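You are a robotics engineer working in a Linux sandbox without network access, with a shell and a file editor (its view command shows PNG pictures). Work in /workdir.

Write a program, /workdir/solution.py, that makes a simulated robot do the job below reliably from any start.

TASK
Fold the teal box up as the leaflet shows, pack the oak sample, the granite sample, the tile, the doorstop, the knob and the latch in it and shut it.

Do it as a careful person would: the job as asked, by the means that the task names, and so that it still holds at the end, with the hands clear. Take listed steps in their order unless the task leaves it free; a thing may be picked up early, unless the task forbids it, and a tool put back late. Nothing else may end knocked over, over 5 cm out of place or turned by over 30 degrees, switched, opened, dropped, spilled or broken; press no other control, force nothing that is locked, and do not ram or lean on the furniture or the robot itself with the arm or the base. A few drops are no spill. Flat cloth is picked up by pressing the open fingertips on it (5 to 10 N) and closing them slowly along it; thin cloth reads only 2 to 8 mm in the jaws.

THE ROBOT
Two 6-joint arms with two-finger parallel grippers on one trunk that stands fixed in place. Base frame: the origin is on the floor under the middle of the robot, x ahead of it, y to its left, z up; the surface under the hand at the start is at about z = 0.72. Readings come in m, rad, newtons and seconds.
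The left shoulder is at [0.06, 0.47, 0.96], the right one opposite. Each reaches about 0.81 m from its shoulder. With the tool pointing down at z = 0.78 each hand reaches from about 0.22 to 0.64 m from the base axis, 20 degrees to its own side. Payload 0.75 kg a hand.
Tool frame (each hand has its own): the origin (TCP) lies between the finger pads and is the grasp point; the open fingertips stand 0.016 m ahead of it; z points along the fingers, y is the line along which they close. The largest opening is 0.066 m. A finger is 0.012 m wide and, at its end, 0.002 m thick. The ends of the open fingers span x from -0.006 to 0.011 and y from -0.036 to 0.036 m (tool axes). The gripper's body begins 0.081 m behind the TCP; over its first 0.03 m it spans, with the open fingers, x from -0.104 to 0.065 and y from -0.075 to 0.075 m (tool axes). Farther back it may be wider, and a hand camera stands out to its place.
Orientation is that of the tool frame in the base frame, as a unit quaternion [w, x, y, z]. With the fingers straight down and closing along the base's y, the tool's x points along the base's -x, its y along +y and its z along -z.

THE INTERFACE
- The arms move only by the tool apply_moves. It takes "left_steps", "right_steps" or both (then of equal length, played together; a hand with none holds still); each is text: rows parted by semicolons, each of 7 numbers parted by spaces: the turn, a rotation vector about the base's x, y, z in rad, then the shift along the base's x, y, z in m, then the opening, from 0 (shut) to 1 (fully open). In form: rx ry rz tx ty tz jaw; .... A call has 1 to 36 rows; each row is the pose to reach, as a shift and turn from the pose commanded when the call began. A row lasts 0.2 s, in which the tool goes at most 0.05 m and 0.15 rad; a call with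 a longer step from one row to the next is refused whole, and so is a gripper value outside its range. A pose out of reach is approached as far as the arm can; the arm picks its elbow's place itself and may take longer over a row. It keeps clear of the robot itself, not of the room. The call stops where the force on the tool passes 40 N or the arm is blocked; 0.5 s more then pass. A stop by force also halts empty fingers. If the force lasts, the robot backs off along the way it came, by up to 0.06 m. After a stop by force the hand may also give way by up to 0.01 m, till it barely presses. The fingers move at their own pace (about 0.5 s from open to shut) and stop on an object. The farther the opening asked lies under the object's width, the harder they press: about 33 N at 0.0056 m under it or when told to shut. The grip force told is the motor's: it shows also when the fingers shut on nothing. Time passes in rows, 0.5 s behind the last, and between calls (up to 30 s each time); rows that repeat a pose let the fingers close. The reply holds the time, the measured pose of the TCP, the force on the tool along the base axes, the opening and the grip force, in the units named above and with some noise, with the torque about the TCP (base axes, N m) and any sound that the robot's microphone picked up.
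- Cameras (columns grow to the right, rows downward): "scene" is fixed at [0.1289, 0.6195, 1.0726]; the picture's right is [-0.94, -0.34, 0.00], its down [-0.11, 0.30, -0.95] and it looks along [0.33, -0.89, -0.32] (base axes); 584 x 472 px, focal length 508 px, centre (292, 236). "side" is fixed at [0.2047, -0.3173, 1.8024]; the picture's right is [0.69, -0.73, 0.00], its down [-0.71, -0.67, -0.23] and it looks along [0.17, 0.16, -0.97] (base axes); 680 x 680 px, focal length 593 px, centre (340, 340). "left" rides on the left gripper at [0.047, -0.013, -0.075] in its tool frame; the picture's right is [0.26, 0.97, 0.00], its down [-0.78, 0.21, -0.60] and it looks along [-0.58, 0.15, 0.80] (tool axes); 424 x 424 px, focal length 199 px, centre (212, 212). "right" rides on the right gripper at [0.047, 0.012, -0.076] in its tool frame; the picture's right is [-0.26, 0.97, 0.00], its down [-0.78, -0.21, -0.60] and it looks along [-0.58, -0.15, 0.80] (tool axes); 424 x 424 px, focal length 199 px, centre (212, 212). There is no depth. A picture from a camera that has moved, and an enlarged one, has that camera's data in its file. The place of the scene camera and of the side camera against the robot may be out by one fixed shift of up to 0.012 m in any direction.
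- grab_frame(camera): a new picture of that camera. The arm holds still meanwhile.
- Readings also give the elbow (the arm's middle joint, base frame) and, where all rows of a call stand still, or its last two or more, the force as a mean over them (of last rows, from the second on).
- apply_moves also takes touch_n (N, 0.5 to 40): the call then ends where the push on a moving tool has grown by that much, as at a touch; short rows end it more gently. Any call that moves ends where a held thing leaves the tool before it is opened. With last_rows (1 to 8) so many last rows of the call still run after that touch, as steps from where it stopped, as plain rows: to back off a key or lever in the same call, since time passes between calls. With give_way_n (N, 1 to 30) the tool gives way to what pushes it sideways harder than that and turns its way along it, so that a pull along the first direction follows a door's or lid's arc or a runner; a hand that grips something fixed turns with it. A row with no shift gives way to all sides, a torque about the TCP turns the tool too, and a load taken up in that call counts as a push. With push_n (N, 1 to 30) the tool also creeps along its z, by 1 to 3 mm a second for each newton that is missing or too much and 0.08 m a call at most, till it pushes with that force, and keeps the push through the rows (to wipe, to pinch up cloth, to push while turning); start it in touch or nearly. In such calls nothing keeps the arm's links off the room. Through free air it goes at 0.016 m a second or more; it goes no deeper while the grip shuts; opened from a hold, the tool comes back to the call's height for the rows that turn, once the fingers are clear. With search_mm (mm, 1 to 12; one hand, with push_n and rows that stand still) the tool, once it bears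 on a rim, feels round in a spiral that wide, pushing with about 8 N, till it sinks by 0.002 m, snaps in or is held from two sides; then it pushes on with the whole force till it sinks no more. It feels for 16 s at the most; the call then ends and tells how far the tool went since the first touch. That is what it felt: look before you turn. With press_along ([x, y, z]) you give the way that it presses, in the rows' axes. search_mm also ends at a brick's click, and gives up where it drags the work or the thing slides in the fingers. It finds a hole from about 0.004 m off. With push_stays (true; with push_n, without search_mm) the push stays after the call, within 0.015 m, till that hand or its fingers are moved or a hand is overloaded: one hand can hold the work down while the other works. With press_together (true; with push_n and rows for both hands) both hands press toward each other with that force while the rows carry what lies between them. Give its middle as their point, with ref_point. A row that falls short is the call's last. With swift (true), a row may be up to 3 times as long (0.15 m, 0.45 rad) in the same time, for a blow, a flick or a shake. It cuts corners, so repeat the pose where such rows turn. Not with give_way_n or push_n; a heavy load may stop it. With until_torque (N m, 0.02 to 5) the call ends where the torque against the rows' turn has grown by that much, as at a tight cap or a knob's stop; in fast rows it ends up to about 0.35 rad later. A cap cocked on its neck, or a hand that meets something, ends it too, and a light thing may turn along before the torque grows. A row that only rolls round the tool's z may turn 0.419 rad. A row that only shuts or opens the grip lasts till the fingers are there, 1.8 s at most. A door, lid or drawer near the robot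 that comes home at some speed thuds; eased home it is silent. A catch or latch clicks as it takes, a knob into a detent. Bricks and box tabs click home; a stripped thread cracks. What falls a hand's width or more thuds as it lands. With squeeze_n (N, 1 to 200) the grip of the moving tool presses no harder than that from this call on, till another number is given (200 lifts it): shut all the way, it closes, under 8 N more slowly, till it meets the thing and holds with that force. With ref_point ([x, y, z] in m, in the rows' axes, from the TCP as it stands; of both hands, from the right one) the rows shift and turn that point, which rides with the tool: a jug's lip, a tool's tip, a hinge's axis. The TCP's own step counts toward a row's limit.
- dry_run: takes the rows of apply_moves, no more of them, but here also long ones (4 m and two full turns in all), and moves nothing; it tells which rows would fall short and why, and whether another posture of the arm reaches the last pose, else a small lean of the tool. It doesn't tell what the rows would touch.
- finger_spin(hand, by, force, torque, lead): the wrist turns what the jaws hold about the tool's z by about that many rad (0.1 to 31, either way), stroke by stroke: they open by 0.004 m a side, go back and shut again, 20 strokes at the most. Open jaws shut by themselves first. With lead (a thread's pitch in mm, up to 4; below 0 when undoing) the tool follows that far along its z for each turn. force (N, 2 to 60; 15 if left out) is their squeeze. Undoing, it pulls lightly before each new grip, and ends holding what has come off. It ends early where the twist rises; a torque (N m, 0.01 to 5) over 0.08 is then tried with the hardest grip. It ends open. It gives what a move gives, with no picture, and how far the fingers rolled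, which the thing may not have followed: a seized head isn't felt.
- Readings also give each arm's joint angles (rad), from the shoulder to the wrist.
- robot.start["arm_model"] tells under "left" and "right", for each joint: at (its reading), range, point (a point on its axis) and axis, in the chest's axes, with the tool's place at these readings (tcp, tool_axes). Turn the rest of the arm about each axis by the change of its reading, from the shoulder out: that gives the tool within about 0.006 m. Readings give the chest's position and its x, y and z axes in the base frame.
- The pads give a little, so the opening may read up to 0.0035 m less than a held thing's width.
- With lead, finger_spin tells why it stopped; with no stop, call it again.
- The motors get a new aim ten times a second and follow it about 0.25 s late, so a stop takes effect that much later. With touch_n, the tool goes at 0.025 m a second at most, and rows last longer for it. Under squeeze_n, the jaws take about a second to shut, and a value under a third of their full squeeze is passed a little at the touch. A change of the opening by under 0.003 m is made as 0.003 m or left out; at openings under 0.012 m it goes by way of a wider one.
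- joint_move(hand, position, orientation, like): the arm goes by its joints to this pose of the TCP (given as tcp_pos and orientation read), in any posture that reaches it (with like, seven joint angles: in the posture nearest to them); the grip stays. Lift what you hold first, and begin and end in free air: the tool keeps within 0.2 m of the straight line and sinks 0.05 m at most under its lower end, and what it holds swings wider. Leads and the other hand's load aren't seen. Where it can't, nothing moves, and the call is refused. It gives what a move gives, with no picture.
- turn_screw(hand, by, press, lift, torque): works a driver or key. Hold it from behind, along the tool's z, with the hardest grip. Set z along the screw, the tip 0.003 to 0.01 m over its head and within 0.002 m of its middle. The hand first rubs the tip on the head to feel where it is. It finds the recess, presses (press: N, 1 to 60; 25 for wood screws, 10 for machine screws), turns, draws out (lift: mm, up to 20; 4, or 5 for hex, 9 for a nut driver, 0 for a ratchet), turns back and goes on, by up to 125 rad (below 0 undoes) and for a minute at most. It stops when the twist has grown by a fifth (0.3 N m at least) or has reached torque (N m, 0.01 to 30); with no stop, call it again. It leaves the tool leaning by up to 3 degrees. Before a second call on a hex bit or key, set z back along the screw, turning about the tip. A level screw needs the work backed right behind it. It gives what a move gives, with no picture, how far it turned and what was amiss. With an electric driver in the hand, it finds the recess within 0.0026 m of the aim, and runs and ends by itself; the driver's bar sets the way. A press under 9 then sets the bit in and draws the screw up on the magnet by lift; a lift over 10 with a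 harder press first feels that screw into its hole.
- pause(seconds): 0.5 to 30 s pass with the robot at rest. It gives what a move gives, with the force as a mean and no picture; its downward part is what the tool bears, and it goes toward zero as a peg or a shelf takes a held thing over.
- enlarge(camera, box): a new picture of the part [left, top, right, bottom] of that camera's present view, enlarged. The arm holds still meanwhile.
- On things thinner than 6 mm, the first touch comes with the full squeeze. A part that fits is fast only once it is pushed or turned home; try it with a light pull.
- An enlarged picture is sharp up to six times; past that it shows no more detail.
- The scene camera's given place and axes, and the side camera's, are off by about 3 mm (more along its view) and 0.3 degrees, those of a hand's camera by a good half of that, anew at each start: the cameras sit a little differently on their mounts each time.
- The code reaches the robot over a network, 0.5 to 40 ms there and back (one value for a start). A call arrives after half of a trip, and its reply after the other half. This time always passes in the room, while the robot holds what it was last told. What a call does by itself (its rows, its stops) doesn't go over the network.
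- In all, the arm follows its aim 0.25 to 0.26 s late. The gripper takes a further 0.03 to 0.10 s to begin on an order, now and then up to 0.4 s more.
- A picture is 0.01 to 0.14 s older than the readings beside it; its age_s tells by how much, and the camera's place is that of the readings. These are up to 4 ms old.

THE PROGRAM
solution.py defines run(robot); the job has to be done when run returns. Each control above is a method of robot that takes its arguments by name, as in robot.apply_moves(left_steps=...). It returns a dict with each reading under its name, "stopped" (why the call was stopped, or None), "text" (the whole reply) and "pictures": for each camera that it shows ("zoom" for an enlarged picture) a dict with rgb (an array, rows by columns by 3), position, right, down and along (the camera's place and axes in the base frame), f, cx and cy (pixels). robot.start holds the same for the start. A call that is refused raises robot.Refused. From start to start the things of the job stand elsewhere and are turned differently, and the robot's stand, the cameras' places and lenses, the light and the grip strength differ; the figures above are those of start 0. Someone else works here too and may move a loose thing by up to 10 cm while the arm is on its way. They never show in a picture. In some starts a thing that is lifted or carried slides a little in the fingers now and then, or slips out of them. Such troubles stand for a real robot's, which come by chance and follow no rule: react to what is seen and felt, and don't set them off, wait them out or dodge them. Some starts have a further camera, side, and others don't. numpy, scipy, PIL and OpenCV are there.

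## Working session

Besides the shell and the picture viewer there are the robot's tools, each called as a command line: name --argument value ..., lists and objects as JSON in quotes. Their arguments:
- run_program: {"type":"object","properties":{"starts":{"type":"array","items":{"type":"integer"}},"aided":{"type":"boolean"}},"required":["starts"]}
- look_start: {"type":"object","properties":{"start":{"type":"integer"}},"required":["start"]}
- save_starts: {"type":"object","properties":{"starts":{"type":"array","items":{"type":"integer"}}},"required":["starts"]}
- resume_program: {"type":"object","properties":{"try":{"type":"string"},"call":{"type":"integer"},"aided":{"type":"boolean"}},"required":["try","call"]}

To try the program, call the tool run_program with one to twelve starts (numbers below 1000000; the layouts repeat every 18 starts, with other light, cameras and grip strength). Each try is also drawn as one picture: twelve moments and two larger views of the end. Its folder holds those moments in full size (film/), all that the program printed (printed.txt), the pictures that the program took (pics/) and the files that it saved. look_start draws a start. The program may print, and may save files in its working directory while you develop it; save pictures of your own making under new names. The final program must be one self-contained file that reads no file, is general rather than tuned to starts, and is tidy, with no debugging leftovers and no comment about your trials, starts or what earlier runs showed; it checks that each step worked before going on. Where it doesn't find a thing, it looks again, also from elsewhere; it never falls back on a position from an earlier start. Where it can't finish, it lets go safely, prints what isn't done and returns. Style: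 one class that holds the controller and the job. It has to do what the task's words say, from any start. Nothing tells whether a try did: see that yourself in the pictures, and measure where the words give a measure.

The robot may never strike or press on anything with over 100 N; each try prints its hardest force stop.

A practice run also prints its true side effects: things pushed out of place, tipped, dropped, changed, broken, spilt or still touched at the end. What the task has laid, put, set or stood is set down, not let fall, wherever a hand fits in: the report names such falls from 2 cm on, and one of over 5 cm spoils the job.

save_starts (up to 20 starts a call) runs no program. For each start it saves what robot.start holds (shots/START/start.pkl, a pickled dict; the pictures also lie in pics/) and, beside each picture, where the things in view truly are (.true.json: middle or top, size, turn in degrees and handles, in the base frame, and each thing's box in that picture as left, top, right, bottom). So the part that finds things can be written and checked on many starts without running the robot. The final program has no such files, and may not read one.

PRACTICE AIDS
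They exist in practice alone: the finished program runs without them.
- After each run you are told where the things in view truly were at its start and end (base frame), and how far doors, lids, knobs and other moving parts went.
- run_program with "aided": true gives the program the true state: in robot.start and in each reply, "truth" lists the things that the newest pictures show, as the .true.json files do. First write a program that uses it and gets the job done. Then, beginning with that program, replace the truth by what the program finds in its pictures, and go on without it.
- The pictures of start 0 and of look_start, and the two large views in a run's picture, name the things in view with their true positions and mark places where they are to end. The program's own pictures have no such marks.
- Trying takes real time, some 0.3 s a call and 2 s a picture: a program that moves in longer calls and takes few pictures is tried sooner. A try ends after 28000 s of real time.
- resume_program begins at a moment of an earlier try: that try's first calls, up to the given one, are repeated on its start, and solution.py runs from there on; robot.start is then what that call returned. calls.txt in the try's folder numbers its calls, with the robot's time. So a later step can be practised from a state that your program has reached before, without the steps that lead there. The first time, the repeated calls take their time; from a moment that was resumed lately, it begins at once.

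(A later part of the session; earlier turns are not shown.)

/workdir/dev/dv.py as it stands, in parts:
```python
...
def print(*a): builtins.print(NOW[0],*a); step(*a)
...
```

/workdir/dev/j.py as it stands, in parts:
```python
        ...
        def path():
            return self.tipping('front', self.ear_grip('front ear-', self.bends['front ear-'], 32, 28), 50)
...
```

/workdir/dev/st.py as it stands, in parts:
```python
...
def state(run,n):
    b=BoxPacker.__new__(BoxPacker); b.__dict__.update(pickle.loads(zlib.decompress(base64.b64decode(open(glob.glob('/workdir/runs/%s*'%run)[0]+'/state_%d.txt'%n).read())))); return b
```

```bash
cd /workdir/dev; sed -n '/start_back/,$p' ../runs/093_start120/steps.txt | cut -c1-260; grep -n "STOP" ../runs/093_start120/full.txt | cut -c1-200; tail -42 ../runs/093_start120/full.txt | cut -c1-150
```

```text
491 start_back  w8.4 (507 err[7 6 1]  a[0.99 0.99]) | back 24
507 pack  gran:l[7 7 1] w41.4 | 
531 pack  knob:l[-2 3] w28.8 | 
555 pack  latc:l[3 4 1] w19.3 | 
pack did not work: TEST FAULT 619 pack:1871 move_thing:1808 lift_over:1846
578 pack  w2.8 >[350 -20 0] (597 err[7 6 1]  a[0.97 0.97]) door:l[-2 -2] w40.0 (625 err[9 6 1]  a[0.99 0.99]) things tile[-3 6 14] oak [7 8 3] knob[10 7] door[9 6] gran[8 7 1] latc[9 8 2] | 
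630 pack  tile:l[4 10 2] | 
634 pack  oak :r[8 9 2] w40.9 | 
pack did not work: TEST FAULT 672 pack:1871 move_thing:1808 lift_over:1829
658 pack  tile:l[4 9 1] (678 err[8 6 1]  a[0.98 0.98]) things tile[-3 6 15] knob[9 6] door[9 7] oak [8 5 1] gran[8 6 1] latc[9 7 0] | 
683 pack  tile:l[4 10 2] | 
687 pack  tile:l[3 9 1] w43.1 | 
708 pack  tile:l[5 6 1] w41.2 | 
728 pack  tile:l[5 5 0] w41.2 | 
748 pack  tile:l[4 6 -0] w41.2 | 
pack did not work: stopped in row 8 (left hand): the held thing left the tool; the commanded pose is now the measured one
770 pack  tile:l[5 5 1] w41.2 (788 err[8 6 1]  a[0.99 0.99]) things tile[3 4 2] knob[9 6] door[9 7] gran[8 7 2] latc[9 7 2] oak [8 5 2] | 
793 pack  tile:l[4 6 0] w41.2 | 
813 pack  tile:l[5 5 0] w41.2 | 
833 pack  tile:l[5 6 2] w41.2 | 
Not done (pack keeps failing): the box is not shut; not packed: tile.
END calls 857 t 1342 cpu 76 {'oak ': '-47 -52 12', 'gran': '-51 44 12', 'door': '48 -54 14', 'knob': '51 -8 14', 'latc': '5 1 13'} front 90 back 23 lid -2 tuck 0 w+ 0 w- 0
63:   STOP stopped in row 1 (right hand): the force on the tool passed its limit at 44 N (the readings are from after the stop); the commanded pose is now the measured one
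271:   STOP stopped in row 3 (left hand): the held thing left the tool; the commanded pose is now the measured one
431:   STOP stopped in row 8 (left hand): the held thing left the tool; the commanded pose is now the measured one
   STOP stopped in row 8 (left hand): the held thing left the tool; the commanded pose is now the measured one
    780 l move w0.0 e[0 0 0] F[-2 1 1] box[-8 -6 -1 0] 
pack did not work: stopped in row 8 (left hand): the held thing left the tool; the commanded pose is now the measured one
    781 l move w0.0 e[3 -5 11] F[2 0 -3] box[-8 -6 -1 0] 
   788 survey at[357 -26 -0] by[0 0 -0] err[7.7 5.9 0.6] agree[0.99 0.99] be- 93/90 be+ 93/89
770 pack  tile:l[5 5 1] w41.2 (788 err[8 6 1]  a[0.99 0.99]) things tile[3 4 2] knob[9 6] door[9 7] gran[8 7 2] latc[9 7 2] oak [8 5 2] | 
== 793 pack 
   797 spot tile by[0.9 1.4 -2.2] err[4.4 5.7 0.1]
    799 l move w65.5 e[1 0 -0] F[-3 4 1] box[-8 -6 -1 0] 
    802 l move w65.5 e[-2 -1 -0] F[1 0 -2] box[-8 -6 -1 0] 
    803 l jaws 0 w41.2 e[0 -3 2] F[1 -1 0] box[-8 -6 -1 0] 
    804 l move w41.2 e[-1 -2 3] F[1 -1 -5] box[-8 -6 -1 0] 
    810 l move w41.2 e[0 0 0] F[0 -1 -4] box[-8 -6 -1 0] 
    811 l move w41.2 e[0 -1 1] F[-1 2 7] box[-8 -6 -1 0] 
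    812 l jaws 50 w50.1 e[0 0 -2] F[-3 4 2] box[-8 -6 -1 0] 
    813 l move w50.4 e[1 0 3] F[0 1 -3] box[-8 -6 -1 0] 
793 pack  tile:l[4 6 0] w41.2 | 
== 813 pack 
   817 spot tile by[2.0 0.2 0.4] err[5.0 5.2 0.4]
    818 l move w66.1 e[0 -1 -0] F[0 0 2] box[-8 -6 -1 0] 
    822 l move w66.1 e[-1 1 -0] F[-3 3 2] box[-8 -6 -1 0] 
    823 l jaws 0 w41.2 e[0 0 -1] F[-3 4 1] box[-8 -6 -1 0] 
    824 l move w41.2 e[1 3 -1] F[0 0 -4] box[-8 -6 -1 0] 
    830 l move w41.2 e[0 -1 0] F[-3 4 1] box[-8 -6 -1 0] 
    831 l move w41.2 e[0 -2 -1] F[-4 2 7] box[-8 -6 -1 0] 
    832 l jaws 50 w50.1 e[1 -2 -2] F[-4 3 4] box[-8 -6 -1 0] 
    833 l move w50.4 e[2 -3 1] F[0 0 -4] box[-8 -6 -1 0] 
813 pack  tile:l[5 5 0] w41.2 | 
== 833 pack 
   837 spot tile by[1.1 -0.3 0.6] err[5.1 5.7 1.6]
    840 l move w66.1 e[0 0 0] F[4 -5 -2] box[-8 -6 -1 0] 
    843 l move w66.1 e[0 2 -1] F[-2 3 2] box[-8 -6 -1 0] 
    844 l jaws 0 w41.2 e[-1 1 -1] F[-2 2 1] box[-8 -6 -1 0] 
    845 l move w41.2 e[0 -1 0] F[0 0 -4] box[-8 -6 -1 0] 
    851 l move w41.2 e[0 -1 0] F[0 0 -4] box[-8 -6 -1 0] 
    852 l move w41.2 e[1 0 1] F[-6 5 10] box[-8 -6 -1 0] 
    853 l jaws 50 w50.4 e[1 0 -2] F[-3 3 2] box[-8 -6 -1 0] 
    854 l move w50.4 e[2 -2 2] F[0 -1 -3] box[-8 -6 -1 0] 
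833 pack  tile:l[5 6 2] w41.2 | 
Not done (pack keeps failing): the box is not shut; not packed: tile.
    855 l move w50.4 e[2 -3 3] F[1 0 -4] box[-8 -6 -1 0] 
END calls 857 t 1342 cpu 76 {'oak ': '-47 -52 12', 'gran': '-51 44 12', 'door': '48 -54 14', 'knob': '51 -8 14', 'latc': '5 1 13'} front 90 back 23 li
```

```bash
cd /workdir/dev && cat p.py
```

```text
    # ------------------------------------------------------------ packing
    def thing_places(self):
        """Places of all the things, packed or not, in the base frame."""
        return {**self.things, **{name: self.from_box(spot) for name, spot in self.packed.items()}}

    def from_box(self, spots):
        spots = np.asarray(spots, float)
        return np.concatenate([apply(self.box, spots * (1, 1, 0))[..., :2], spots[..., 2:] + self.place[2]], -1)

    def note_place(self, name, place):
        """Keep a thing's place: in the box's frame if it lies packed, else in the base frame."""
        spot = vec(*apply(inverse(self.box), vec(*place[:2], TABLE))[:2], place[2] - self.place[2])
        self.things.pop(name, None)
        self.packed.pop(name, None)
        if self.locked and stowed(name, spot):
            self.packed[name] = spot
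        else:
            self.things[name] = place

    def lying(self, place):
        """Frame of a thing that lies on the table, or on the tray's floor."""
        return on_table(place) @ shift(z=CARD * self.in_tray(place))

    def obstacles(self, but):
        """Points along the edges of the box and round the tops of the other things."""
        rim = rim_points(self.bends, 6)
        walls = rim[(rim[:, 2] > 20) & (rim[:, 2] < 60)]
        points = [apply(self.box, np.r_[rim, walls * (1, 1, 0.65), walls * (1, 1, 0.3)])]
        for name, place in self.thing_places().items():
            if name != but:
                kind = KINDS[name]
                points += [apply(on_table(place), along_outline(kind.outline * size, 6, kind.height)) for size in (1, 0.4)]
        return np.concatenate(points)

    @staticmethod
    def hover(grips):
        """From where the hand's camera has in view what is to be gripped."""
        frames = grips @ shift(z=-HOVER / 2)
        frames[..., 2, 3] = grips[..., 2, 3] + HOVER
        return frames

    def usable(self, hand, grips, width, points):
        """Margins of grips that are come to from above."""
        rooms = self.room(hand, np.stack([shift(z=HOVER) @ grips, self.hover(grips), grips], 1), ROLLS[:1])
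        for i in np.flatnonzero(rooms > 0):
            rooms[i] = min(rooms[i], 2 * hand_gap(grips[i], width, points) + 6)
        return rooms

    def plan_move(self, name, goals, costs=0.0):
        """The best hand and grip to take a thing to one of these places, where it has to lie free."""
        kind, points = KINDS[name], self.obstacles(name)
        local = np.abs(apply(inverse(on_table(goals)), points)[..., :2])
        apart = np.linalg.norm(local, axis=-1) - kind.radius if kind.round else (local - kind.outline.max(0)).max(-1)
        free = apart.min(1) > 3
        if not free.any():
            return None
        goals, costs = goals[free], (costs - np.minimum(apart.min(1), 12))[free]
        best, plan = -np.inf, None
        tight = self.in_tray(self.things[name]) or self.attempt > 4  # by its ends, a block barely goes between the fingers
        for hand, roll, (about, width, skews) in itertools.product(HANDS, ROLLS, kind.grips[:4 if tight else 2]):
            grips = [shift(kind.hold, 0, 7.5 + lean / 20 if kind.domed else 11.5) @ turn('z', about) @ shift(-depth)
                     @ turn('y', lean) @ DOWN @ shift(z=6) @ roll for lean, depth in zip(LEANS, DEPTHS)]
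            askew = shift(kind.hold) @ turn('z', skews) @ shift(-kind.hold)
            starts = self.lying(self.things[name]) @ askew
            takes = np.array([self.usable(hand, starts @ grip, min(width + 24, OPEN), points) for grip in grips])
            takes = np.where(takes > 4, np.minimum(takes, 16), -np.inf) - LEANS[:, None] / 3 \
                - (not kind.round) * np.abs(skews) / 2 - 14 * (about % 180 > 0)
            if takes.max() + 16 - costs.min() <= best:
                continue
            puts = np.array([self.usable(hand, on_table(goals) @ shift(z=CARD) @ grip, width + 6, points) for grip in grips])
            puts = np.where(puts > 4, np.minimum(puts, 16), -np.inf) - costs
            tilts = np.abs(LEANS[:, None] - LEANS)
            scores = takes.max(1)[:, None] + puts.max(1) - np.where(tilts > 20, np.inf, tilts / 2)
            if scores.max() > best:
                best, (i, j) = scores.max(), np.unravel_index(scores.argmax(), scores.shape)
                k = takes[i].argmax()
                plan = SimpleNamespace(name=name, hand=hand, width=width, skew=skews[k], take=askew[k] @ grips[i],
                                       put=grips[j], goal=goals[puts[j].argmax()], score=best, means=self.lift_over)
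        return plan

    def plan_packing(self, name):
        """A move to one of the thing's own slots, or, where that keeps failing, to any free spot of the tray."""
        slots, yaws = KINDS[name].slots, range(0, 360, 30) if KINDS[name].round else (90, -90)
        plan = self.plan_move(name, self.from_box([(x, y, yaw) for x, y in slots for yaw in yaws]))
        if plan is None and self.attempt > 2:
            spots = grid_of(range(-60, 61, 12), range(-72, 61, 12), (0, 90, 180, -90))
            spots = spots[stowed(name, spots)]
            plan = self.plan_move(name, self.from_box(spots), cKDTree(slots).query(spots[:, :2])[0] / 3)
        return plan

    def plan_fetch(self, name, route=None):
        """A move to a free spot of the table, clear of a route of the box, where the left hand can take the thing upright."""
        spots = grid_of(range(280, 561, 40), range(80, 401, 40), range(0, 360, 45))
        far = np.linalg.norm(spots[:, :2] - SHOULDER['left'][:2], axis=1)
        good = (within(self.table, spots) > 45) & (far < 540) & (self.clearance(on_table(spots)[:, :3, 3]) > 80)
        good &= self.gaps_to(self.place[None] if route is None else route, spots[:, :2]).min(0) > KINDS[name].radius + 25
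        costs = far / 50 - np.minimum(within(self.table, spots), 140) / 10
        return self.plan_move(name, spots[good], costs[good]) if good.any() else None

    def plan_drag(self, name):
        """A way to draw a flat-topped thing along the table, to where it lies freer or nearer to a hand."""
        kind, place, points = KINDS[name], self.things[name], self.obstacles(name)
        hand = min(HANDS, key=lambda hand: np.linalg.norm(place[:2] - SHOULDER[hand][:2]))
        lengths = np.arange(0, 141, 10)[:, None]
        ways = place + lengths[..., None] * turn('z', np.arange(0, 360, 15))[:, :3, 0]
        gaps = np.minimum.reduce([cKDTree(points[points[:, 2] < TABLE + 35, :2]).query(ways[..., :2])[0],
                                  within(self.table, ways), self.clearance(on_table(ways)[..., :3, 3])]) - kind.radius
        far = np.maximum(np.linalg.norm(ways[..., :2] - SHOULDER[hand][:2], axis=-1) - 530, 0)
        clear = np.minimum.accumulate(gaps) > min(gaps[0, 0], 4) - 1
        merits = np.where(clear, np.minimum(gaps, 35) - far / 3 - lengths / 12, -np.inf)
        goal = ways.reshape(-1, 3)[merits.argmax()]
        headings, leans = grid_of(range(0, 360, 15), LEANS).T
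        tips = np.concatenate([shift(kind.hold, 0, kind.height) @ turn('z', headings) @ turn('y', leans) @ DOWN @ turn('z', roll)
                               for roll in (90, -90)])
        rooms = np.minimum(*(self.usable(hand, on_table(end) @ tips, 0, points) for end in (place, goal)))
        scores = np.where(rooms > 4, np.minimum(rooms, 16) - np.tile(leans, 2) / 3, -np.inf)
        if kind.round or self.in_tray(place) or merits.max() < merits[0, 0] + 3 or np.isinf(scores.max()):
            return None
        return SimpleNamespace(name=name, hand=hand, take=tips[scores.argmax()], goal=goal, score=scores.max(), means=self.drag)

    def clear_way(self, route):
        """Set aside the things that lie on a route of the box."""
        for name in sorted(self.things, key=lambda name: -self.things[name][1]):
            for _ in range(3):
                in_way = self.gaps_to(route, self.things[name][None, :2]).min() < KINDS[name].radius + 9
                if plan := in_way and self.plan_fetch(name, route):
                    self.move_thing(plan)

    def move_thing(self, plan):
        """Look at a thing from just over it and bring it to the plan's goal; if it lies elsewhere now, it needs another plan."""
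        hand, planned = plan.hand, self.things[plan.name]
        self.park(HANDS[hand == 'left'])
        take = self.lying(planned) @ plan.take
        self.approach(hand, [self.hover(take), take], OPEN, BASE, ROLLS[:1])
        self.handling = True
        place = self.spot(hand, plan.name)
        take = self.lying(place) @ plan.take
        if np.abs((place - planned) * (1, 1, 0.7)).max() < 12 and self.room(hand, take[None], ROLLS[:1]) > 0:
            plan.means(plan, take)
        self.handling = False

    def drag(self, plan, take):
        hand, put = plan.hand, self.lying(plan.goal) @ plan.take
        self.jaws(hand, 0)
        self.move(hand, shift(z=12) @ take, settle=True, frame=BASE)
        self.move(hand, take, step=6, push=6, frame=BASE)
        self.move(hand, put, step=8, frame=BASE)
        self.things[plan.name] = plan.goal
        self.move(hand, shift(z=40) @ put, step=15, push=0, frame=BASE)

    def lift_over(self, plan, take):
        name, hand, arm = plan.name, plan.hand, self.arms[plan.hand]
        up, put = shift(z=HOVER), self.lying(plan.goal) @ plan.put
        arm.jaw = min(plan.width + 22 + abs(plan.skew) / 2, OPEN)
        self.move(hand, shift(z=30) @ take, settle=True, frame=BASE)
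        if KINDS[name].domed:  # only its foot can be held, with the fingertips on the table
            self.move(hand, shift(z=7) @ take, step=15, settle=True, frame=BASE)
            self.move(hand, take, push=4, frame=BASE)
        else:
            self.move(hand, take, step=15, settle=True, frame=BASE)
        self.grip(hand, 12, plan.width + 8, squeeze=KINDS[name].squeeze)
        try:
            self.move(hand, up @ take, step=7, push=0, frame=BASE)
            self.carry(hand, put)
            if self.in_tray(plan.goal):
                self.check_box(hand, KINDS[name].radius)
            self.move(hand, shift(z=25) @ put, step=15, settle=True, frame=BASE)
            self.move(hand, put, step=8, push=3, frame=BASE)
            if arm.width < 10:
                raise Slip('the %s has slipped out' % name)
        except Slip:
            if arm.width > 10:
                self.put_back(hand, take)
            raise
        self.jaws(hand, arm.width + 9)
        self.note_place(name, plan.goal)
        self.move(hand, up @ put, step=20, push=0, frame=BASE)

    def carry(self, hand, grip):
        """Carry a thing just high enough to pass the walls, however it swings."""
        self.approach(hand, [shift(z=HOVER) @ grip, grip], 0, BASE, ROLLS[:1], height=92)

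    def put_back(self, hand, take):
        self.carry(hand, take)
        self.move(hand, take, step=12, push=3, frame=BASE)

    def pack(self):
        """Pack one thing; where none can be, bring the tray or a thing to where it can."""
        def best(planner):
            return max(filter(None, map(planner, self.things)), key=lambda plan: plan.score, default=None)

        slots = [facing(shift(x, y, CARD) @ turn('z', 90), 70, 8) @ turn('z', 90) for x in (-48, 48) for y in (-54, 50)]
        plan = best(self.plan_packing)
        if plan is None or plan.score < 32:
            self.make_room([('left', [shift(z=HOVER) @ slot, slot]) for slot in slots], clearing=plan is None)
            plan = best(self.plan_packing) or best(self.plan_fetch) or best(self.plan_drag)
        if plan is None:  # the box may stand in the way
            self.make_room([], clearing=False, berth=70.0 + 40 * (self.attempt % 4))
            plan = best(self.plan_packing) or best(self.plan_fetch) or best(self.plan_drag)
        if plan is None:
            raise Slip('no hand can take the ' + ' or the '.join(self.things))
        self.move_thing(plan)
```

```bash
cd /workdir/dev && cat st.py; cat t20.py; cat g.py | head -220
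```

```text
"""st.py: load a saved state of a run into a BoxPacker without a robot"""
import pickle,base64,zlib,glob,sys,numpy as np
exec(compile(''.join(open('/workdir/dev/'+f).read() for f in 'g.py v.py w.py i.py c.py l.py j.py p.py s.py'.split()),'all','exec'))
np.set_printoptions(precision=1,suppress=True,linewidth=200)
def state(run,n):
    b=BoxPacker.__new__(BoxPacker); b.__dict__.update(pickle.loads(zlib.decompress(base64.b64decode(open(glob.glob('/workdir/runs/%s*'%run)[0]+'/state_%d.txt'%n).read())))); return b
import sys; args=sys.argv[1:]; sys.argv=sys.argv[:1]
exec(open('fake.py').read())
def case(st,place,things):
    f=Fake(st); d=Dry(f); d.st=st; d.least=99; d.get_ready(); d.place=vec(*place)
    d.bends.update(LOCKED,**{n:90. for n in EARS+SIDES},back=20.,lid=-2.)
    d.things={n:vec(*p) for n,p in things.items()}
    used=iter(BLOCK.slots); d.packed={n:vec(*(next(used) if k is BLOCK else k.slots[0]),90) for n,k in KINDS.items() if n not in things}
    for i in range(12):
        if not d.things: break
        d.attempt=d.tries[len(d.packed)]; d.tries[len(d.packed)]+=1
        try: d.pack()
        except Slip as e: d.log.append('FAIL')
        d.log.append(str(d.place.round()))
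    return d
if __name__=='__main__':
    for c in ((15,(389,19,-1),{'knob':(569,3,0)}),(16,(320,-40,0),{'knob':(438,8,0),'granite sample':(538,23,152),'tile':(602,108,159)})):
        t=time.time(); d=case(*c); print(d.log,list(d.things),round(time.time()-t))
"""Folds the teal mailer box as its leaflet shows, packs the six things in it and shuts it.

A model of the card blank is fitted to the hand cameras' pictures after every step. The bends that it shows
decide what is done next, so that a step which has not worked is done again.
"""
import collections
import contextlib
import itertools
from types import SimpleNamespace

import cv2
import numpy as np
from scipy.spatial import cKDTree
from scipy.spatial.transform import Rotation

# Lengths are in mm and angles in degrees; joint angles alone are in radians.
HANDS = ('left', 'right')
TABLE = 720.0
OPEN = 65.9
BASE = np.eye(4)
MOST_TRIES = 10


def vec(*values):
    return np.array(values, float)


def shift(x=0.0, y=0.0, z=0.0):
    frame = np.eye(4)
    frame[:3, 3] = x, y, z
    return frame


def spin(rotvec):
    frame = np.eye(4)
    frame[:3, :3] = Rotation.from_rotvec(rotvec).as_matrix()
    return frame


def turn(axis, degrees):
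    """Turn about 'x', 'y' or 'z'; an array of angles gives an array of frames."""
    angle = np.radians(degrees)
    i, j = {'x': (1, 2), 'y': (2, 0), 'z': (0, 1)}[axis]
    frame = np.zeros(np.shape(angle) + (4, 4)) + np.eye(4)
    frame[..., i, i] = frame[..., j, j] = np.cos(angle)
    frame[..., j, i] = np.sin(angle)
    frame[..., i, j] = -np.sin(angle)
    return frame


def inverse(frame):
    return np.linalg.inv(frame)


def apply(frame, points):
    origin = frame[..., None, :3, 3] if np.ndim(points) > 1 else frame[..., :3, 3]
    return points @ np.swapaxes(frame[..., :3, :3], -1, -2) + origin


def turn_between(a, b):
    return Rotation.from_matrix(b[:3, :3] @ a[:3, :3].T).as_rotvec()


def gap(a, b):
    """Distance and angle between two frames."""
    return np.linalg.norm(b[:3, 3] - a[:3, 3]), np.degrees(np.linalg.norm(turn_between(a, b)))


def blend(a, b, share):
    frame = spin(share * turn_between(a, b)) @ a
    frame[:3, 3] = a[:3, 3] + share * (b[:3, 3] - a[:3, 3])
    return frame


def sweep(first, last, step=10.0):
    return np.linspace(first, last, int(np.ceil(abs(last - first) / step)) + 1)


def grid_of(*ranges):
    return np.array(list(itertools.product(*ranges)), float)


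def on_table(pose):
    """Frame of a place (x, y, yaw) on the table, or of an array of them."""
    pose = np.asarray(pose, float)
    frame = turn('z', pose[..., 2])
    frame[..., :2, 3] = pose[..., :2]
    frame[..., 2, 3] = TABLE
    return frame


# ---------------------------------------------------------------- the arms
# A hand's frame has the tool's axes and lies midway between the fingertips.
SHOULDER = {'left': vec(60, 470, 960), 'right': vec(60, -470, 960)}
JOINT_SIGN = {'left': vec(-1, 1, 1, -1, 1, -1), 'right': np.ones(6)}
JOINT_AXES = 'zyyzyz'
LINKS = ((0, 0, 0), (59.5, 0, 300), (0, 0, 300), (0, 0, 0), (0, 0, 0), (0, 0, 199.8))
JOINT_LOW = vec(-3.05, -1.81, 0.35, -3.05, -1.83, -3.05)
JOINT_HIGH = vec(3.05, 1.22, 3.10, 3.05, 2.19, 3.05)
JOINT_STIFFNESS = vec(150, 300, 230, 25, 170, 15) * 1000  # N mm per rad
TIPS = shift(2, 0, 15)
DOWN = turn('y', 180)
ROLLS = (np.eye(4), turn('z', 180))
HAND_HULL = np.array(
    [(x, y, -65) for x in (-28, 28) for y in (-45, 45)]
    + [(x, y, z) for x in (-66, 63) for y in (-75, 75) for z in (-96, -126)]
    + [(-110, y, z) for y in (-30, 30) for z in (-100, -160)]
    + [(x, y, z) for x in (-35, 35) for y in (-35, 35) for z in (-155, -185, -215)], float)
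OPEN_HULL = np.r_[HAND_HULL, [(0, side * (38 + 0.36 * back), -back) for side in (-1, 1) for back in (25, 45, 65, 85)]]
PLATE_FRONT, PLATE_TOP = 180.0, 833.0
NEAREST_LEAFLET = 540.0  # the hands keep short of this till the leaflet has been seen


def hand_gap(frames, width, points):
    """For each hand frame, how far the nearest of these points stays from the hand and from what its jaws close on."""
    x, y, z = np.moveaxis(apply(inverse(frames), points), -1, 0)
    y, back = np.abs(y), -z
    finger = np.maximum.reduce([np.abs(x) - 7 - 0.31 * back, y - width / 2 - 2 - 0.36 * back, z, back - 96])
    rail = np.maximum.reduce([np.abs(x) - 65, y - 75, 96 - back, back - 128])
    wrist = np.maximum.reduce([np.abs(x + 25) - 85, y - 35, 96 - back, back - 240])
    return np.minimum(finger, np.minimum(rail, wrist)).min(-1)


def chain(hand, q):
    """Frames of the six joints and, last, of the hand."""
    frame, frames = shift(*SHOULDER[hand]), []
    for axis, angle, link in zip(JOINT_AXES, np.moveaxis(np.degrees(q), -1, 0), LINKS):
        frame = frame @ turn(axis, angle)
        frames.append(frame)
        frame = frame @ shift(*link)
    return np.array(frames + [frame @ TIPS])


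def forward(hand, q):
    return chain(hand, q)[-1]


def backward(hand, frames):
    """Joint angles for hand frames, in both postures of the wrist (first axis)."""
    wrist = (frames @ inverse(shift(*LINKS[5]) @ TIPS))[..., :3, 3] - SHOULDER[hand]
    out, up = np.hypot(wrist[..., 0], wrist[..., 1]), wrist[..., 2]
    upper, lower, crook = np.hypot(59.5, 300), 300.0, np.arctan2(59.5, 300)
    bend = np.arccos(np.clip((out ** 2 + up ** 2 - upper ** 2 - lower ** 2) / (2 * upper * lower), -1, 1))
    q1 = np.arctan2(wrist[..., 1], wrist[..., 0])
    q2 = np.arctan2(out, up) - np.arctan2(lower * np.sin(bend), upper + lower * np.cos(bend)) - crook
    q3 = bend + crook
    m = turn('y', -np.degrees(q2 + q3)) @ turn('z', -np.degrees(q1)) @ frames
    q4, q6 = np.arctan2(m[..., 1, 2], m[..., 0, 2]), np.arctan2(m[..., 2, 1], -m[..., 2, 0])
    q5 = np.arccos(np.clip(m[..., 2, 2], -1, 1))
    return np.stack([np.stack([q1, q2, q3, q4, q5, q6], -1),
                     np.stack([q1, q2, q3, q4 - np.copysign(np.pi, q4), -q5, q6 - np.copysign(np.pi, q6)], -1)])


def follow(hand, frame, like):
    """Joint angles for a frame near the posture `like`, with the wrist bent the same way."""
    return like + (backward(hand, frame)[int(like[4] < 0)] - like + np.pi) % (2 * np.pi) - np.pi


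def joint_rates(hand, q):
    """For each joint, how the fingertips shift and the hand turns with it."""
    frames = chain(hand, q)
    axes = np.array([frame[:3, 'xyz'.index(axis)] for frame, axis in zip(frames, JOINT_AXES)])
    return np.c_[np.cross(axes, frames[6, :3, 3] - frames[:6, :3, 3]), axes]


def lowest(hand, q):
    frame = forward(hand, q)
    return min(frame[2, 3], apply(frame, HAND_HULL)[:, 2].min()) - TABLE


def lift(hand, q, height):
    """Postures by which a hand goes about straight up, till no part of it is lower than this over the table."""
    path = [q]
    while len(path) < 14 and lowest(hand, q) < height:
        rates = joint_rates(hand, q) * vec(1, 1, 1, 150, 150, 150)
        q = q + np.linalg.solve(rates @ rates.T + 500 * np.eye(6), rates[:, 2] * 22)
        path.append(q := np.clip(q, JOINT_LOW + 0.04, JOINT_HIGH - 0.04))


# ---------------------------------------------------------------- the box
# Its frame lies on the table under the middle of the floor; y points to the front wall.
CARD = 3.0


def make_panels():
    """Each panel's parent, its hinge (x outward, z up) and its outline, all in the flat blank."""
    def whole(half):
        return half + [(-x, y) for x, y in half[::-1]]

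    def hinge(x, y, heading):
        return shift(x, y, CARD / 2) @ turn('z', heading)

    panels = {
        'floor': (None, np.eye(4), whole([(96.5, -101.5), (96.5, 101.5)])),
        'front': ('floor', hinge(0, 101.5, 90), whole([(96.5, 101.5), (98, 107), (98, 150.5)])),
        'rim': ('front', hinge(0, 150.5, 90), whole([(93.8, 150.5), (93.8, 157.3)])),
        'inner': ('rim', hinge(0, 157.3, 90),
                  whole([(93.8, 157.3), (91, 203.5), (71, 203.5), (69, 206.3), (38, 206.3), (36, 203.5)])),
        'back': ('floor', hinge(0, -101.5, -90), whole([(96.3, -151), (96.3, -101.5)])),
        'lid': ('back', hinge(0, -151, -90), whole([(92.5, -344), (92.5, -151)])),
        'tuck': ('lid', hinge(0, -343, -90), whole([(75.5, -385), (86, -343)]))}
    for mark, k in (('+', 1), ('-', -1)):
        def half(outline):
            return [(k * x, y) for x, y in outline[::k]]
        panels['side' + mark] = ('floor', hinge(k * 96.5, 0, 90 - 90 * k),
                                 half([(96.5, -99), (145.5, -99), (145.5, 99), (96.5, 99)]))
        panels['front ear' + mark] = ('side' + mark, hinge(k * 122, 98.2, 90),
                                      half([(100, 98.2), (143.7, 98.2), (143.7, 136.5), (134.5, 157), (100, 157)]))
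        panels['back ear' + mark] = ('side' + mark, hinge(k * 122, -98.2, -90),
                                     half([(100, -155), (134.3, -155), (143.5, -135.5), (143.5, -98.2), (100, -98.2)]))
        panels['wing' + mark] = ('lid', hinge(k * 91, -255, 90 - 90 * k),
                                 half([(91, -337.5), (133, -321.5), (133, -202), (122, -181), (114, -170.5),
                                       (107, -164), (100, -160), (91, -157.5)]))
    return {name: SimpleNamespace(parent=parent, hinge=frame, unhinge=inverse(frame), outline=np.array(outline, float))
            for name, (parent, frame, outline) in panels.items()}


PANELS = make_panels()
EARS = ('front ear-', 'back ear-', 'front ear+', 'back ear+')
```

```bash
cd /workdir/dev && sed -n 220,330p g.py; cat > /tmp/q.py <<'E'
import sys; sys.path.insert(0,'/workdir/dev')
from st import *
for n in (708,728,793,833):
    b=state('093_start120',n)
    print(n,b.place,b.attempt,b.things,b.packed, {k:round(v) for k,v in b.bends.items()})
E
python3 /tmp/q.py; cat /workdir/runs/093_start120/steps.txt | tail -30 | cut -c1-260
```

```text
EARS = ('front ear-', 'back ear-', 'front ear+', 'back ear+')
SIDES, WINGS = ('side-', 'side+'), ('wing+', 'wing-')
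TIPPED = 15.0  # an ear that stands this far off the table can be held by its edges
RAISED = 14.0  # a wall that stands this far off the table can be held by its faces
HANDLE = 33.0  # how far from its hinge a side wall is held to slide the box
LOCKED = {'front': 89.5, 'rim': 81, 'inner': 98, 'side+': 89, 'side-': 89}
SHUT = {'back': 90, 'lid': 92, 'tuck': 87, 'wing+': 88, 'wing-': 88}
# Rolling the front wall in: the outer fingertip's y and z, the hand's lean, its opening and its push.
ROLLING = ((190, 35, 55, 50, 0), (125, 33, 55, 50, 0), (105.5, 39.3, 55, 50, (0, -3, 0)), (105.5, 39.3, 35, 47, (0, -2, -2)),
           (105.5, 39.3, 15, 47, 4), (105, 28, 10, 44, 5), (105, 20, 4, 39, 5), (104, 15, -4, 29, 3), (103.5, 15, -3, 20, 0),
           (103, 17, 2, 10, 0))
# Swinging the lid over: the bends of the back wall and the lid, where the fingertip pushes, and from which angle.
SWINGING = ((8, 0, 215, 50), (8, 0, 165, 50), (25, 0, 165, 50), (50, 0, 165, 55), (70, 0, 165, 60), (90, 0, 165, 65),
            (90, 20, 165, 65), (90, 37, 165, 65), (90, 54, 165, 65), (90, 60, 165, 65), (90, 66, 165, 66))
# Tucking in: the lid's bend (beyond its rest, and at least), the fingertip's place on it, the lean, and the gap.
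FORK = 45.0
FORKING = ((0, 0, 182, 35, 40), (1, 0, 182, 35, 1), (3, 0, 146, 35, 1), (0, 75, 144, 35, 1), (0, 81, 144, 35, 1),
           (0, 82, 150, 20, 1), (0, 86, 160, 0, 1), (0, 90, 165, -5, 1))


def folded(bends):
    """For each panel, the frame that takes its flat outline to where these bends put it."""
    frames = {}
    for name, panel in PANELS.items():
        own = panel.hinge @ turn('y', -bends.get(name, 0.0)) @ panel.unhinge
        frames[name] = frames[panel.parent] @ own if panel.parent else own
    return frames


def crease(name, bends):
    """Frame of a panel's hinge, fixed to its parent."""
    return folded(bends)[PANELS[name].parent] @ PANELS[name].hinge


def facing(hinge, angle, out, along=0.0, off=0.0):
    """Hand that points at a hinge from `angle`, its tips `out` from it and `off` to the outer side."""
    return hinge @ turn('y', -angle) @ shift(out, along, -off) @ turn('y', -90) @ turn('z', 90)


def along_outline(outline, step, height):
    edges = [np.linspace(a, b, int(np.linalg.norm(b - a) / step) + 1, endpoint=False)
             for a, b in zip(outline, np.roll(outline, -1, 0))]
    return np.insert(np.concatenate(edges), 2, height, axis=1)


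def rim_points(bends, step=20.0):
    """Points all round every panel, in the box's frame."""
    return np.concatenate([apply(frame, along_outline(PANELS[name].outline, step, CARD / 2))
                           for name, frame in folded(bends).items()])


# ---------------------------------------------------------------- the things to pack
def oblong(length, width, middle=0.0):
    return np.array([(middle + x * length / 2, y * width / 2) for x, y in ((-1, -1), (1, -1), (1, 1), (-1, 1))])


def disc(diameter):
    angles = np.radians(np.arange(0, 360, 20))
    return diameter / 2 * np.c_[np.cos(angles), np.sin(angles)]


def kind(outline, height, width, slots, hold=0.0, ends=(), domed=False, squeeze=25):
    """A thing's grips are its turn in the hand, its width there, and how far askew the jaws may come to it."""
    round_ = len(outline) > 4
    grips = [(0, width, np.arange(0, 360, 20))] if round_ \
        else [(about, width, vec(0, 14, 26, -14, -26)) for about in (0, 180)] + [(about, 60, vec(0)) for about in ends]
    return SimpleNamespace(outline=outline, height=height, slots=slots, hold=hold, round=round_, grips=grips,
                           domed=domed, squeeze=squeeze, radius=np.linalg.norm(outline, axis=1).max())


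BLOCK = kind(oblong(60, 42), 18, 42, ((-50, 44), (-50, -56), (50, 44)), ends=(90, 270))
KINDS = {'oak sample': BLOCK, 'granite sample': BLOCK, 'tile': BLOCK,
         'doorstop': kind(disc(44), 22, 44, ((52, -62),), domed=True), 'knob': kind(disc(32), 22, 32, ((52, -14),), squeeze=10),
         'latch': kind(oblong(69, 44), 20, 20, ((0, -6),), hold=-8.0)}
LEANS = vec(0, 10, 20, 30, 40, 50, 54)
DEPTHS = vec(0, 1, 2, 3.5, 4.5, 5.5, -4)  # how far past a thing's middle the hand goes at each lean
HOVER = 70.0


def stowed(name, spots):
    """Whether a thing at these spots of the box lies in the tray, clear of where the lid's flaps come down."""
    x, y, _ = np.moveaxis(apply(on_table(spots), np.insert(KINDS[name].outline, 2, 0, 1)), -1, 0)
    return np.all((np.abs(x) < 85) & (y < 85) & (y > -105), axis=-1)
708 [357.2 -26.1  -0.4] 3 {'tile': array([360., 160.,   0.])} {'knob': array([52. , -8.2,  0.4]), 'doorstop': array([ 48.2, -53.7,   0.4]), 'oak sample': array([-47.8, -52.4,  90.7]), 'granite sample': array([-50. ,  45.2,  89.7]), 'latch': array([ 6.2,  2.6, 88.9])} {'floor': 0, 'front': 90, 'rim': 81, 'inner': 98, 'back': 23, 'lid': -2, 'tuck': -2, 'side+': 89, 'front ear+': 90, 'back ear+': 93, 'wing+': -2, 'side-': 89, 'front ear-': 90, 'back ear-': 93, 'wing-': -1}
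728 [357.2 -26.1  -0.4] 4 {'tile': array([360., 160.,   0.])} {'knob': array([52. , -8.2,  0.4]), 'doorstop': array([ 48.2, -53.7,   0.4]), 'oak sample': array([-47.8, -52.4,  90.7]), 'granite sample': array([-50. ,  45.2,  89.7]), 'latch': array([ 6.2,  2.6, 88.9])} {'floor': 0, 'front': 90, 'rim': 81, 'inner': 98, 'back': 23, 'lid': -2, 'tuck': -2, 'side+': 89, 'front ear+': 90, 'back ear+': 93, 'wing+': -2, 'side-': 89, 'front ear-': 90, 'back ear-': 93, 'wing-': -1}
793 [356.7 -26.1  -0.4] 7 {'tile': array([357.5, 161.4,   1.3])} {'knob': array([52.1, -8.1,  0.4]), 'doorstop': array([ 48.7, -53.8,   0.4]), 'granite sample': array([-49.8,  45.3,  90. ]), 'latch': array([ 6.5,  2.1, 90.1]), 'oak sample': array([-47.2, -52.6,  91.4])} {'floor': 0, 'front': 90, 'rim': 81, 'inner': 98, 'back': 23, 'lid': -2, 'tuck': -2, 'side+': 89, 'front ear+': 90, 'back ear+': 93, 'wing+': -2, 'side-': 89, 'front ear-': 90, 'back ear-': 93, 'wing-': -1}
833 [356.7 -26.1  -0.4] 9 {'tile': array([360., 160.,   0.])} {'knob': array([52.1, -8.1,  0.4]), 'doorstop': array([ 48.7, -53.8,   0.4]), 'granite sample': array([-49.8,  45.3,  90. ]), 'latch': array([ 6.5,  2.1, 90.1]), 'oak sample': array([-47.2, -52.6,  91.4])} {'floor': 0, 'front': 90, 'rim': 81, 'inner': 98, 'back': 23, 'lid': -2, 'tuck': -2, 'side+': 89, 'front ear+': 90, 'back ear+': 93, 'wing+': -2, 'side-': 89, 'front ear-': 90, 'back ear-': 93, 'wing-': -1}
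208 turn_ears fe-,be- w2.0 >[420 -260 8] (226 err[9 8 0]  a[0.98 0.98]) w2.0 w2.0 (267 err[10 7 1]  a[0.99 0.99]) | fe- 91 be- 90
267 turn_ears fe+,be+ w2.0 >[400 -280 0] (283 err[10 7 1]  a[0.98 0.98]) w2.0 w2.0 (323 err[9 7 1]  a[0.99 0.99]) | fe+ 89 be+ 89
323 start_front  w2.0 (339 err[10 6 1]  a[0.99 0.99]) | fe- 83 front 25
raise front did not work: TEST FAULT 368 _run_module_as_main:203 _run_code:88 raise_front:1563
339 raise_front  w2.0 >[370 -320 8] (353 err[10 6 1]  a[0.99 0.99]) w5.0 w2.5 (372 err[10 7 1]  a[0.97 0.93]) | front 34 rim 10
curl rim did not work: TEST FAULT 383 _run_module_as_main:203 _run_code:88 curl_rim:1585
372 curl_rim  w2.2 (389 err[10 6 1]  a[0.99 0.99]) | front 27 rim 52
389 roll_in  gran:l[7 2 1] w41.4 door:l[8 4] w42.6 w2.0 >[360 -80 0] (453 err[7 5 1]  a[0.93 0.93]) w8.4 w8.4 <click, click> (491 err[8 5 1]  a[1.00 1.00]) | fe- 90 front 90 rim 82 s- 89 inner 97 s+ 89
491 start_back  w8.4 (507 err[7 6 1]  a[0.99 0.99]) | back 24
507 pack  gran:l[7 7 1] w41.4 | 
531 pack  knob:l[-2 3] w28.8 | 
555 pack  latc:l[3 4 1] w19.3 | 
pack did not work: TEST FAULT 619 pack:1871 move_thing:1808 lift_over:1846
578 pack  w2.8 >[350 -20 0] (597 err[7 6 1]  a[0.97 0.97]) door:l[-2 -2] w40.0 (625 err[9 6 1]  a[0.99 0.99]) things tile[-3 6 14] oak [7 8 3] knob[10 7] door[9 6] gran[8 7 1] latc[9 8 2] | 
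630 pack  tile:l[4 10 2] | 
634 pack  oak :r[8 9 2] w40.9 | 
pack did not work: TEST FAULT 672 pack:1871 move_thing:1808 lift_over:1829
658 pack  tile:l[4 9 1] (678 err[8 6 1]  a[0.98 0.98]) things tile[-3 6 15] knob[9 6] door[9 7] oak [8 5 1] gran[8 6 1] latc[9 7 0] | 
683 pack  tile:l[4 10 2] | 
687 pack  tile:l[3 9 1] w43.1 | 
708 pack  tile:l[5 6 1] w41.2 | 
728 pack  tile:l[5 5 0] w41.2 | 
748 pack  tile:l[4 6 -0] w41.2 | 
pack did not work: stopped in row 8 (left hand): the held thing left the tool; the commanded pose is now the measured one
770 pack  tile:l[5 5 1] w41.2 (788 err[8 6 1]  a[0.99 0.99]) things tile[3 4 2] knob[9 6] door[9 7] gran[8 7 2] latc[9 7 2] oak [8 5 2] | 
793 pack  tile:l[4 6 0] w41.2 | 
813 pack  tile:l[5 5 0] w41.2 | 
833 pack  tile:l[5 6 2] w41.2 | 
Not done (pack keeps failing): the box is not shut; not packed: tile.
END calls 857 t 1342 cpu 76 {'oak ': '-47 -52 12', 'gran': '-51 44 12', 'door': '48 -54 14', 'knob': '51 -8 14', 'latc': '5 1 13'} front 90 back 23 lid -2 tuck 0 w+ 0 w- 0
```

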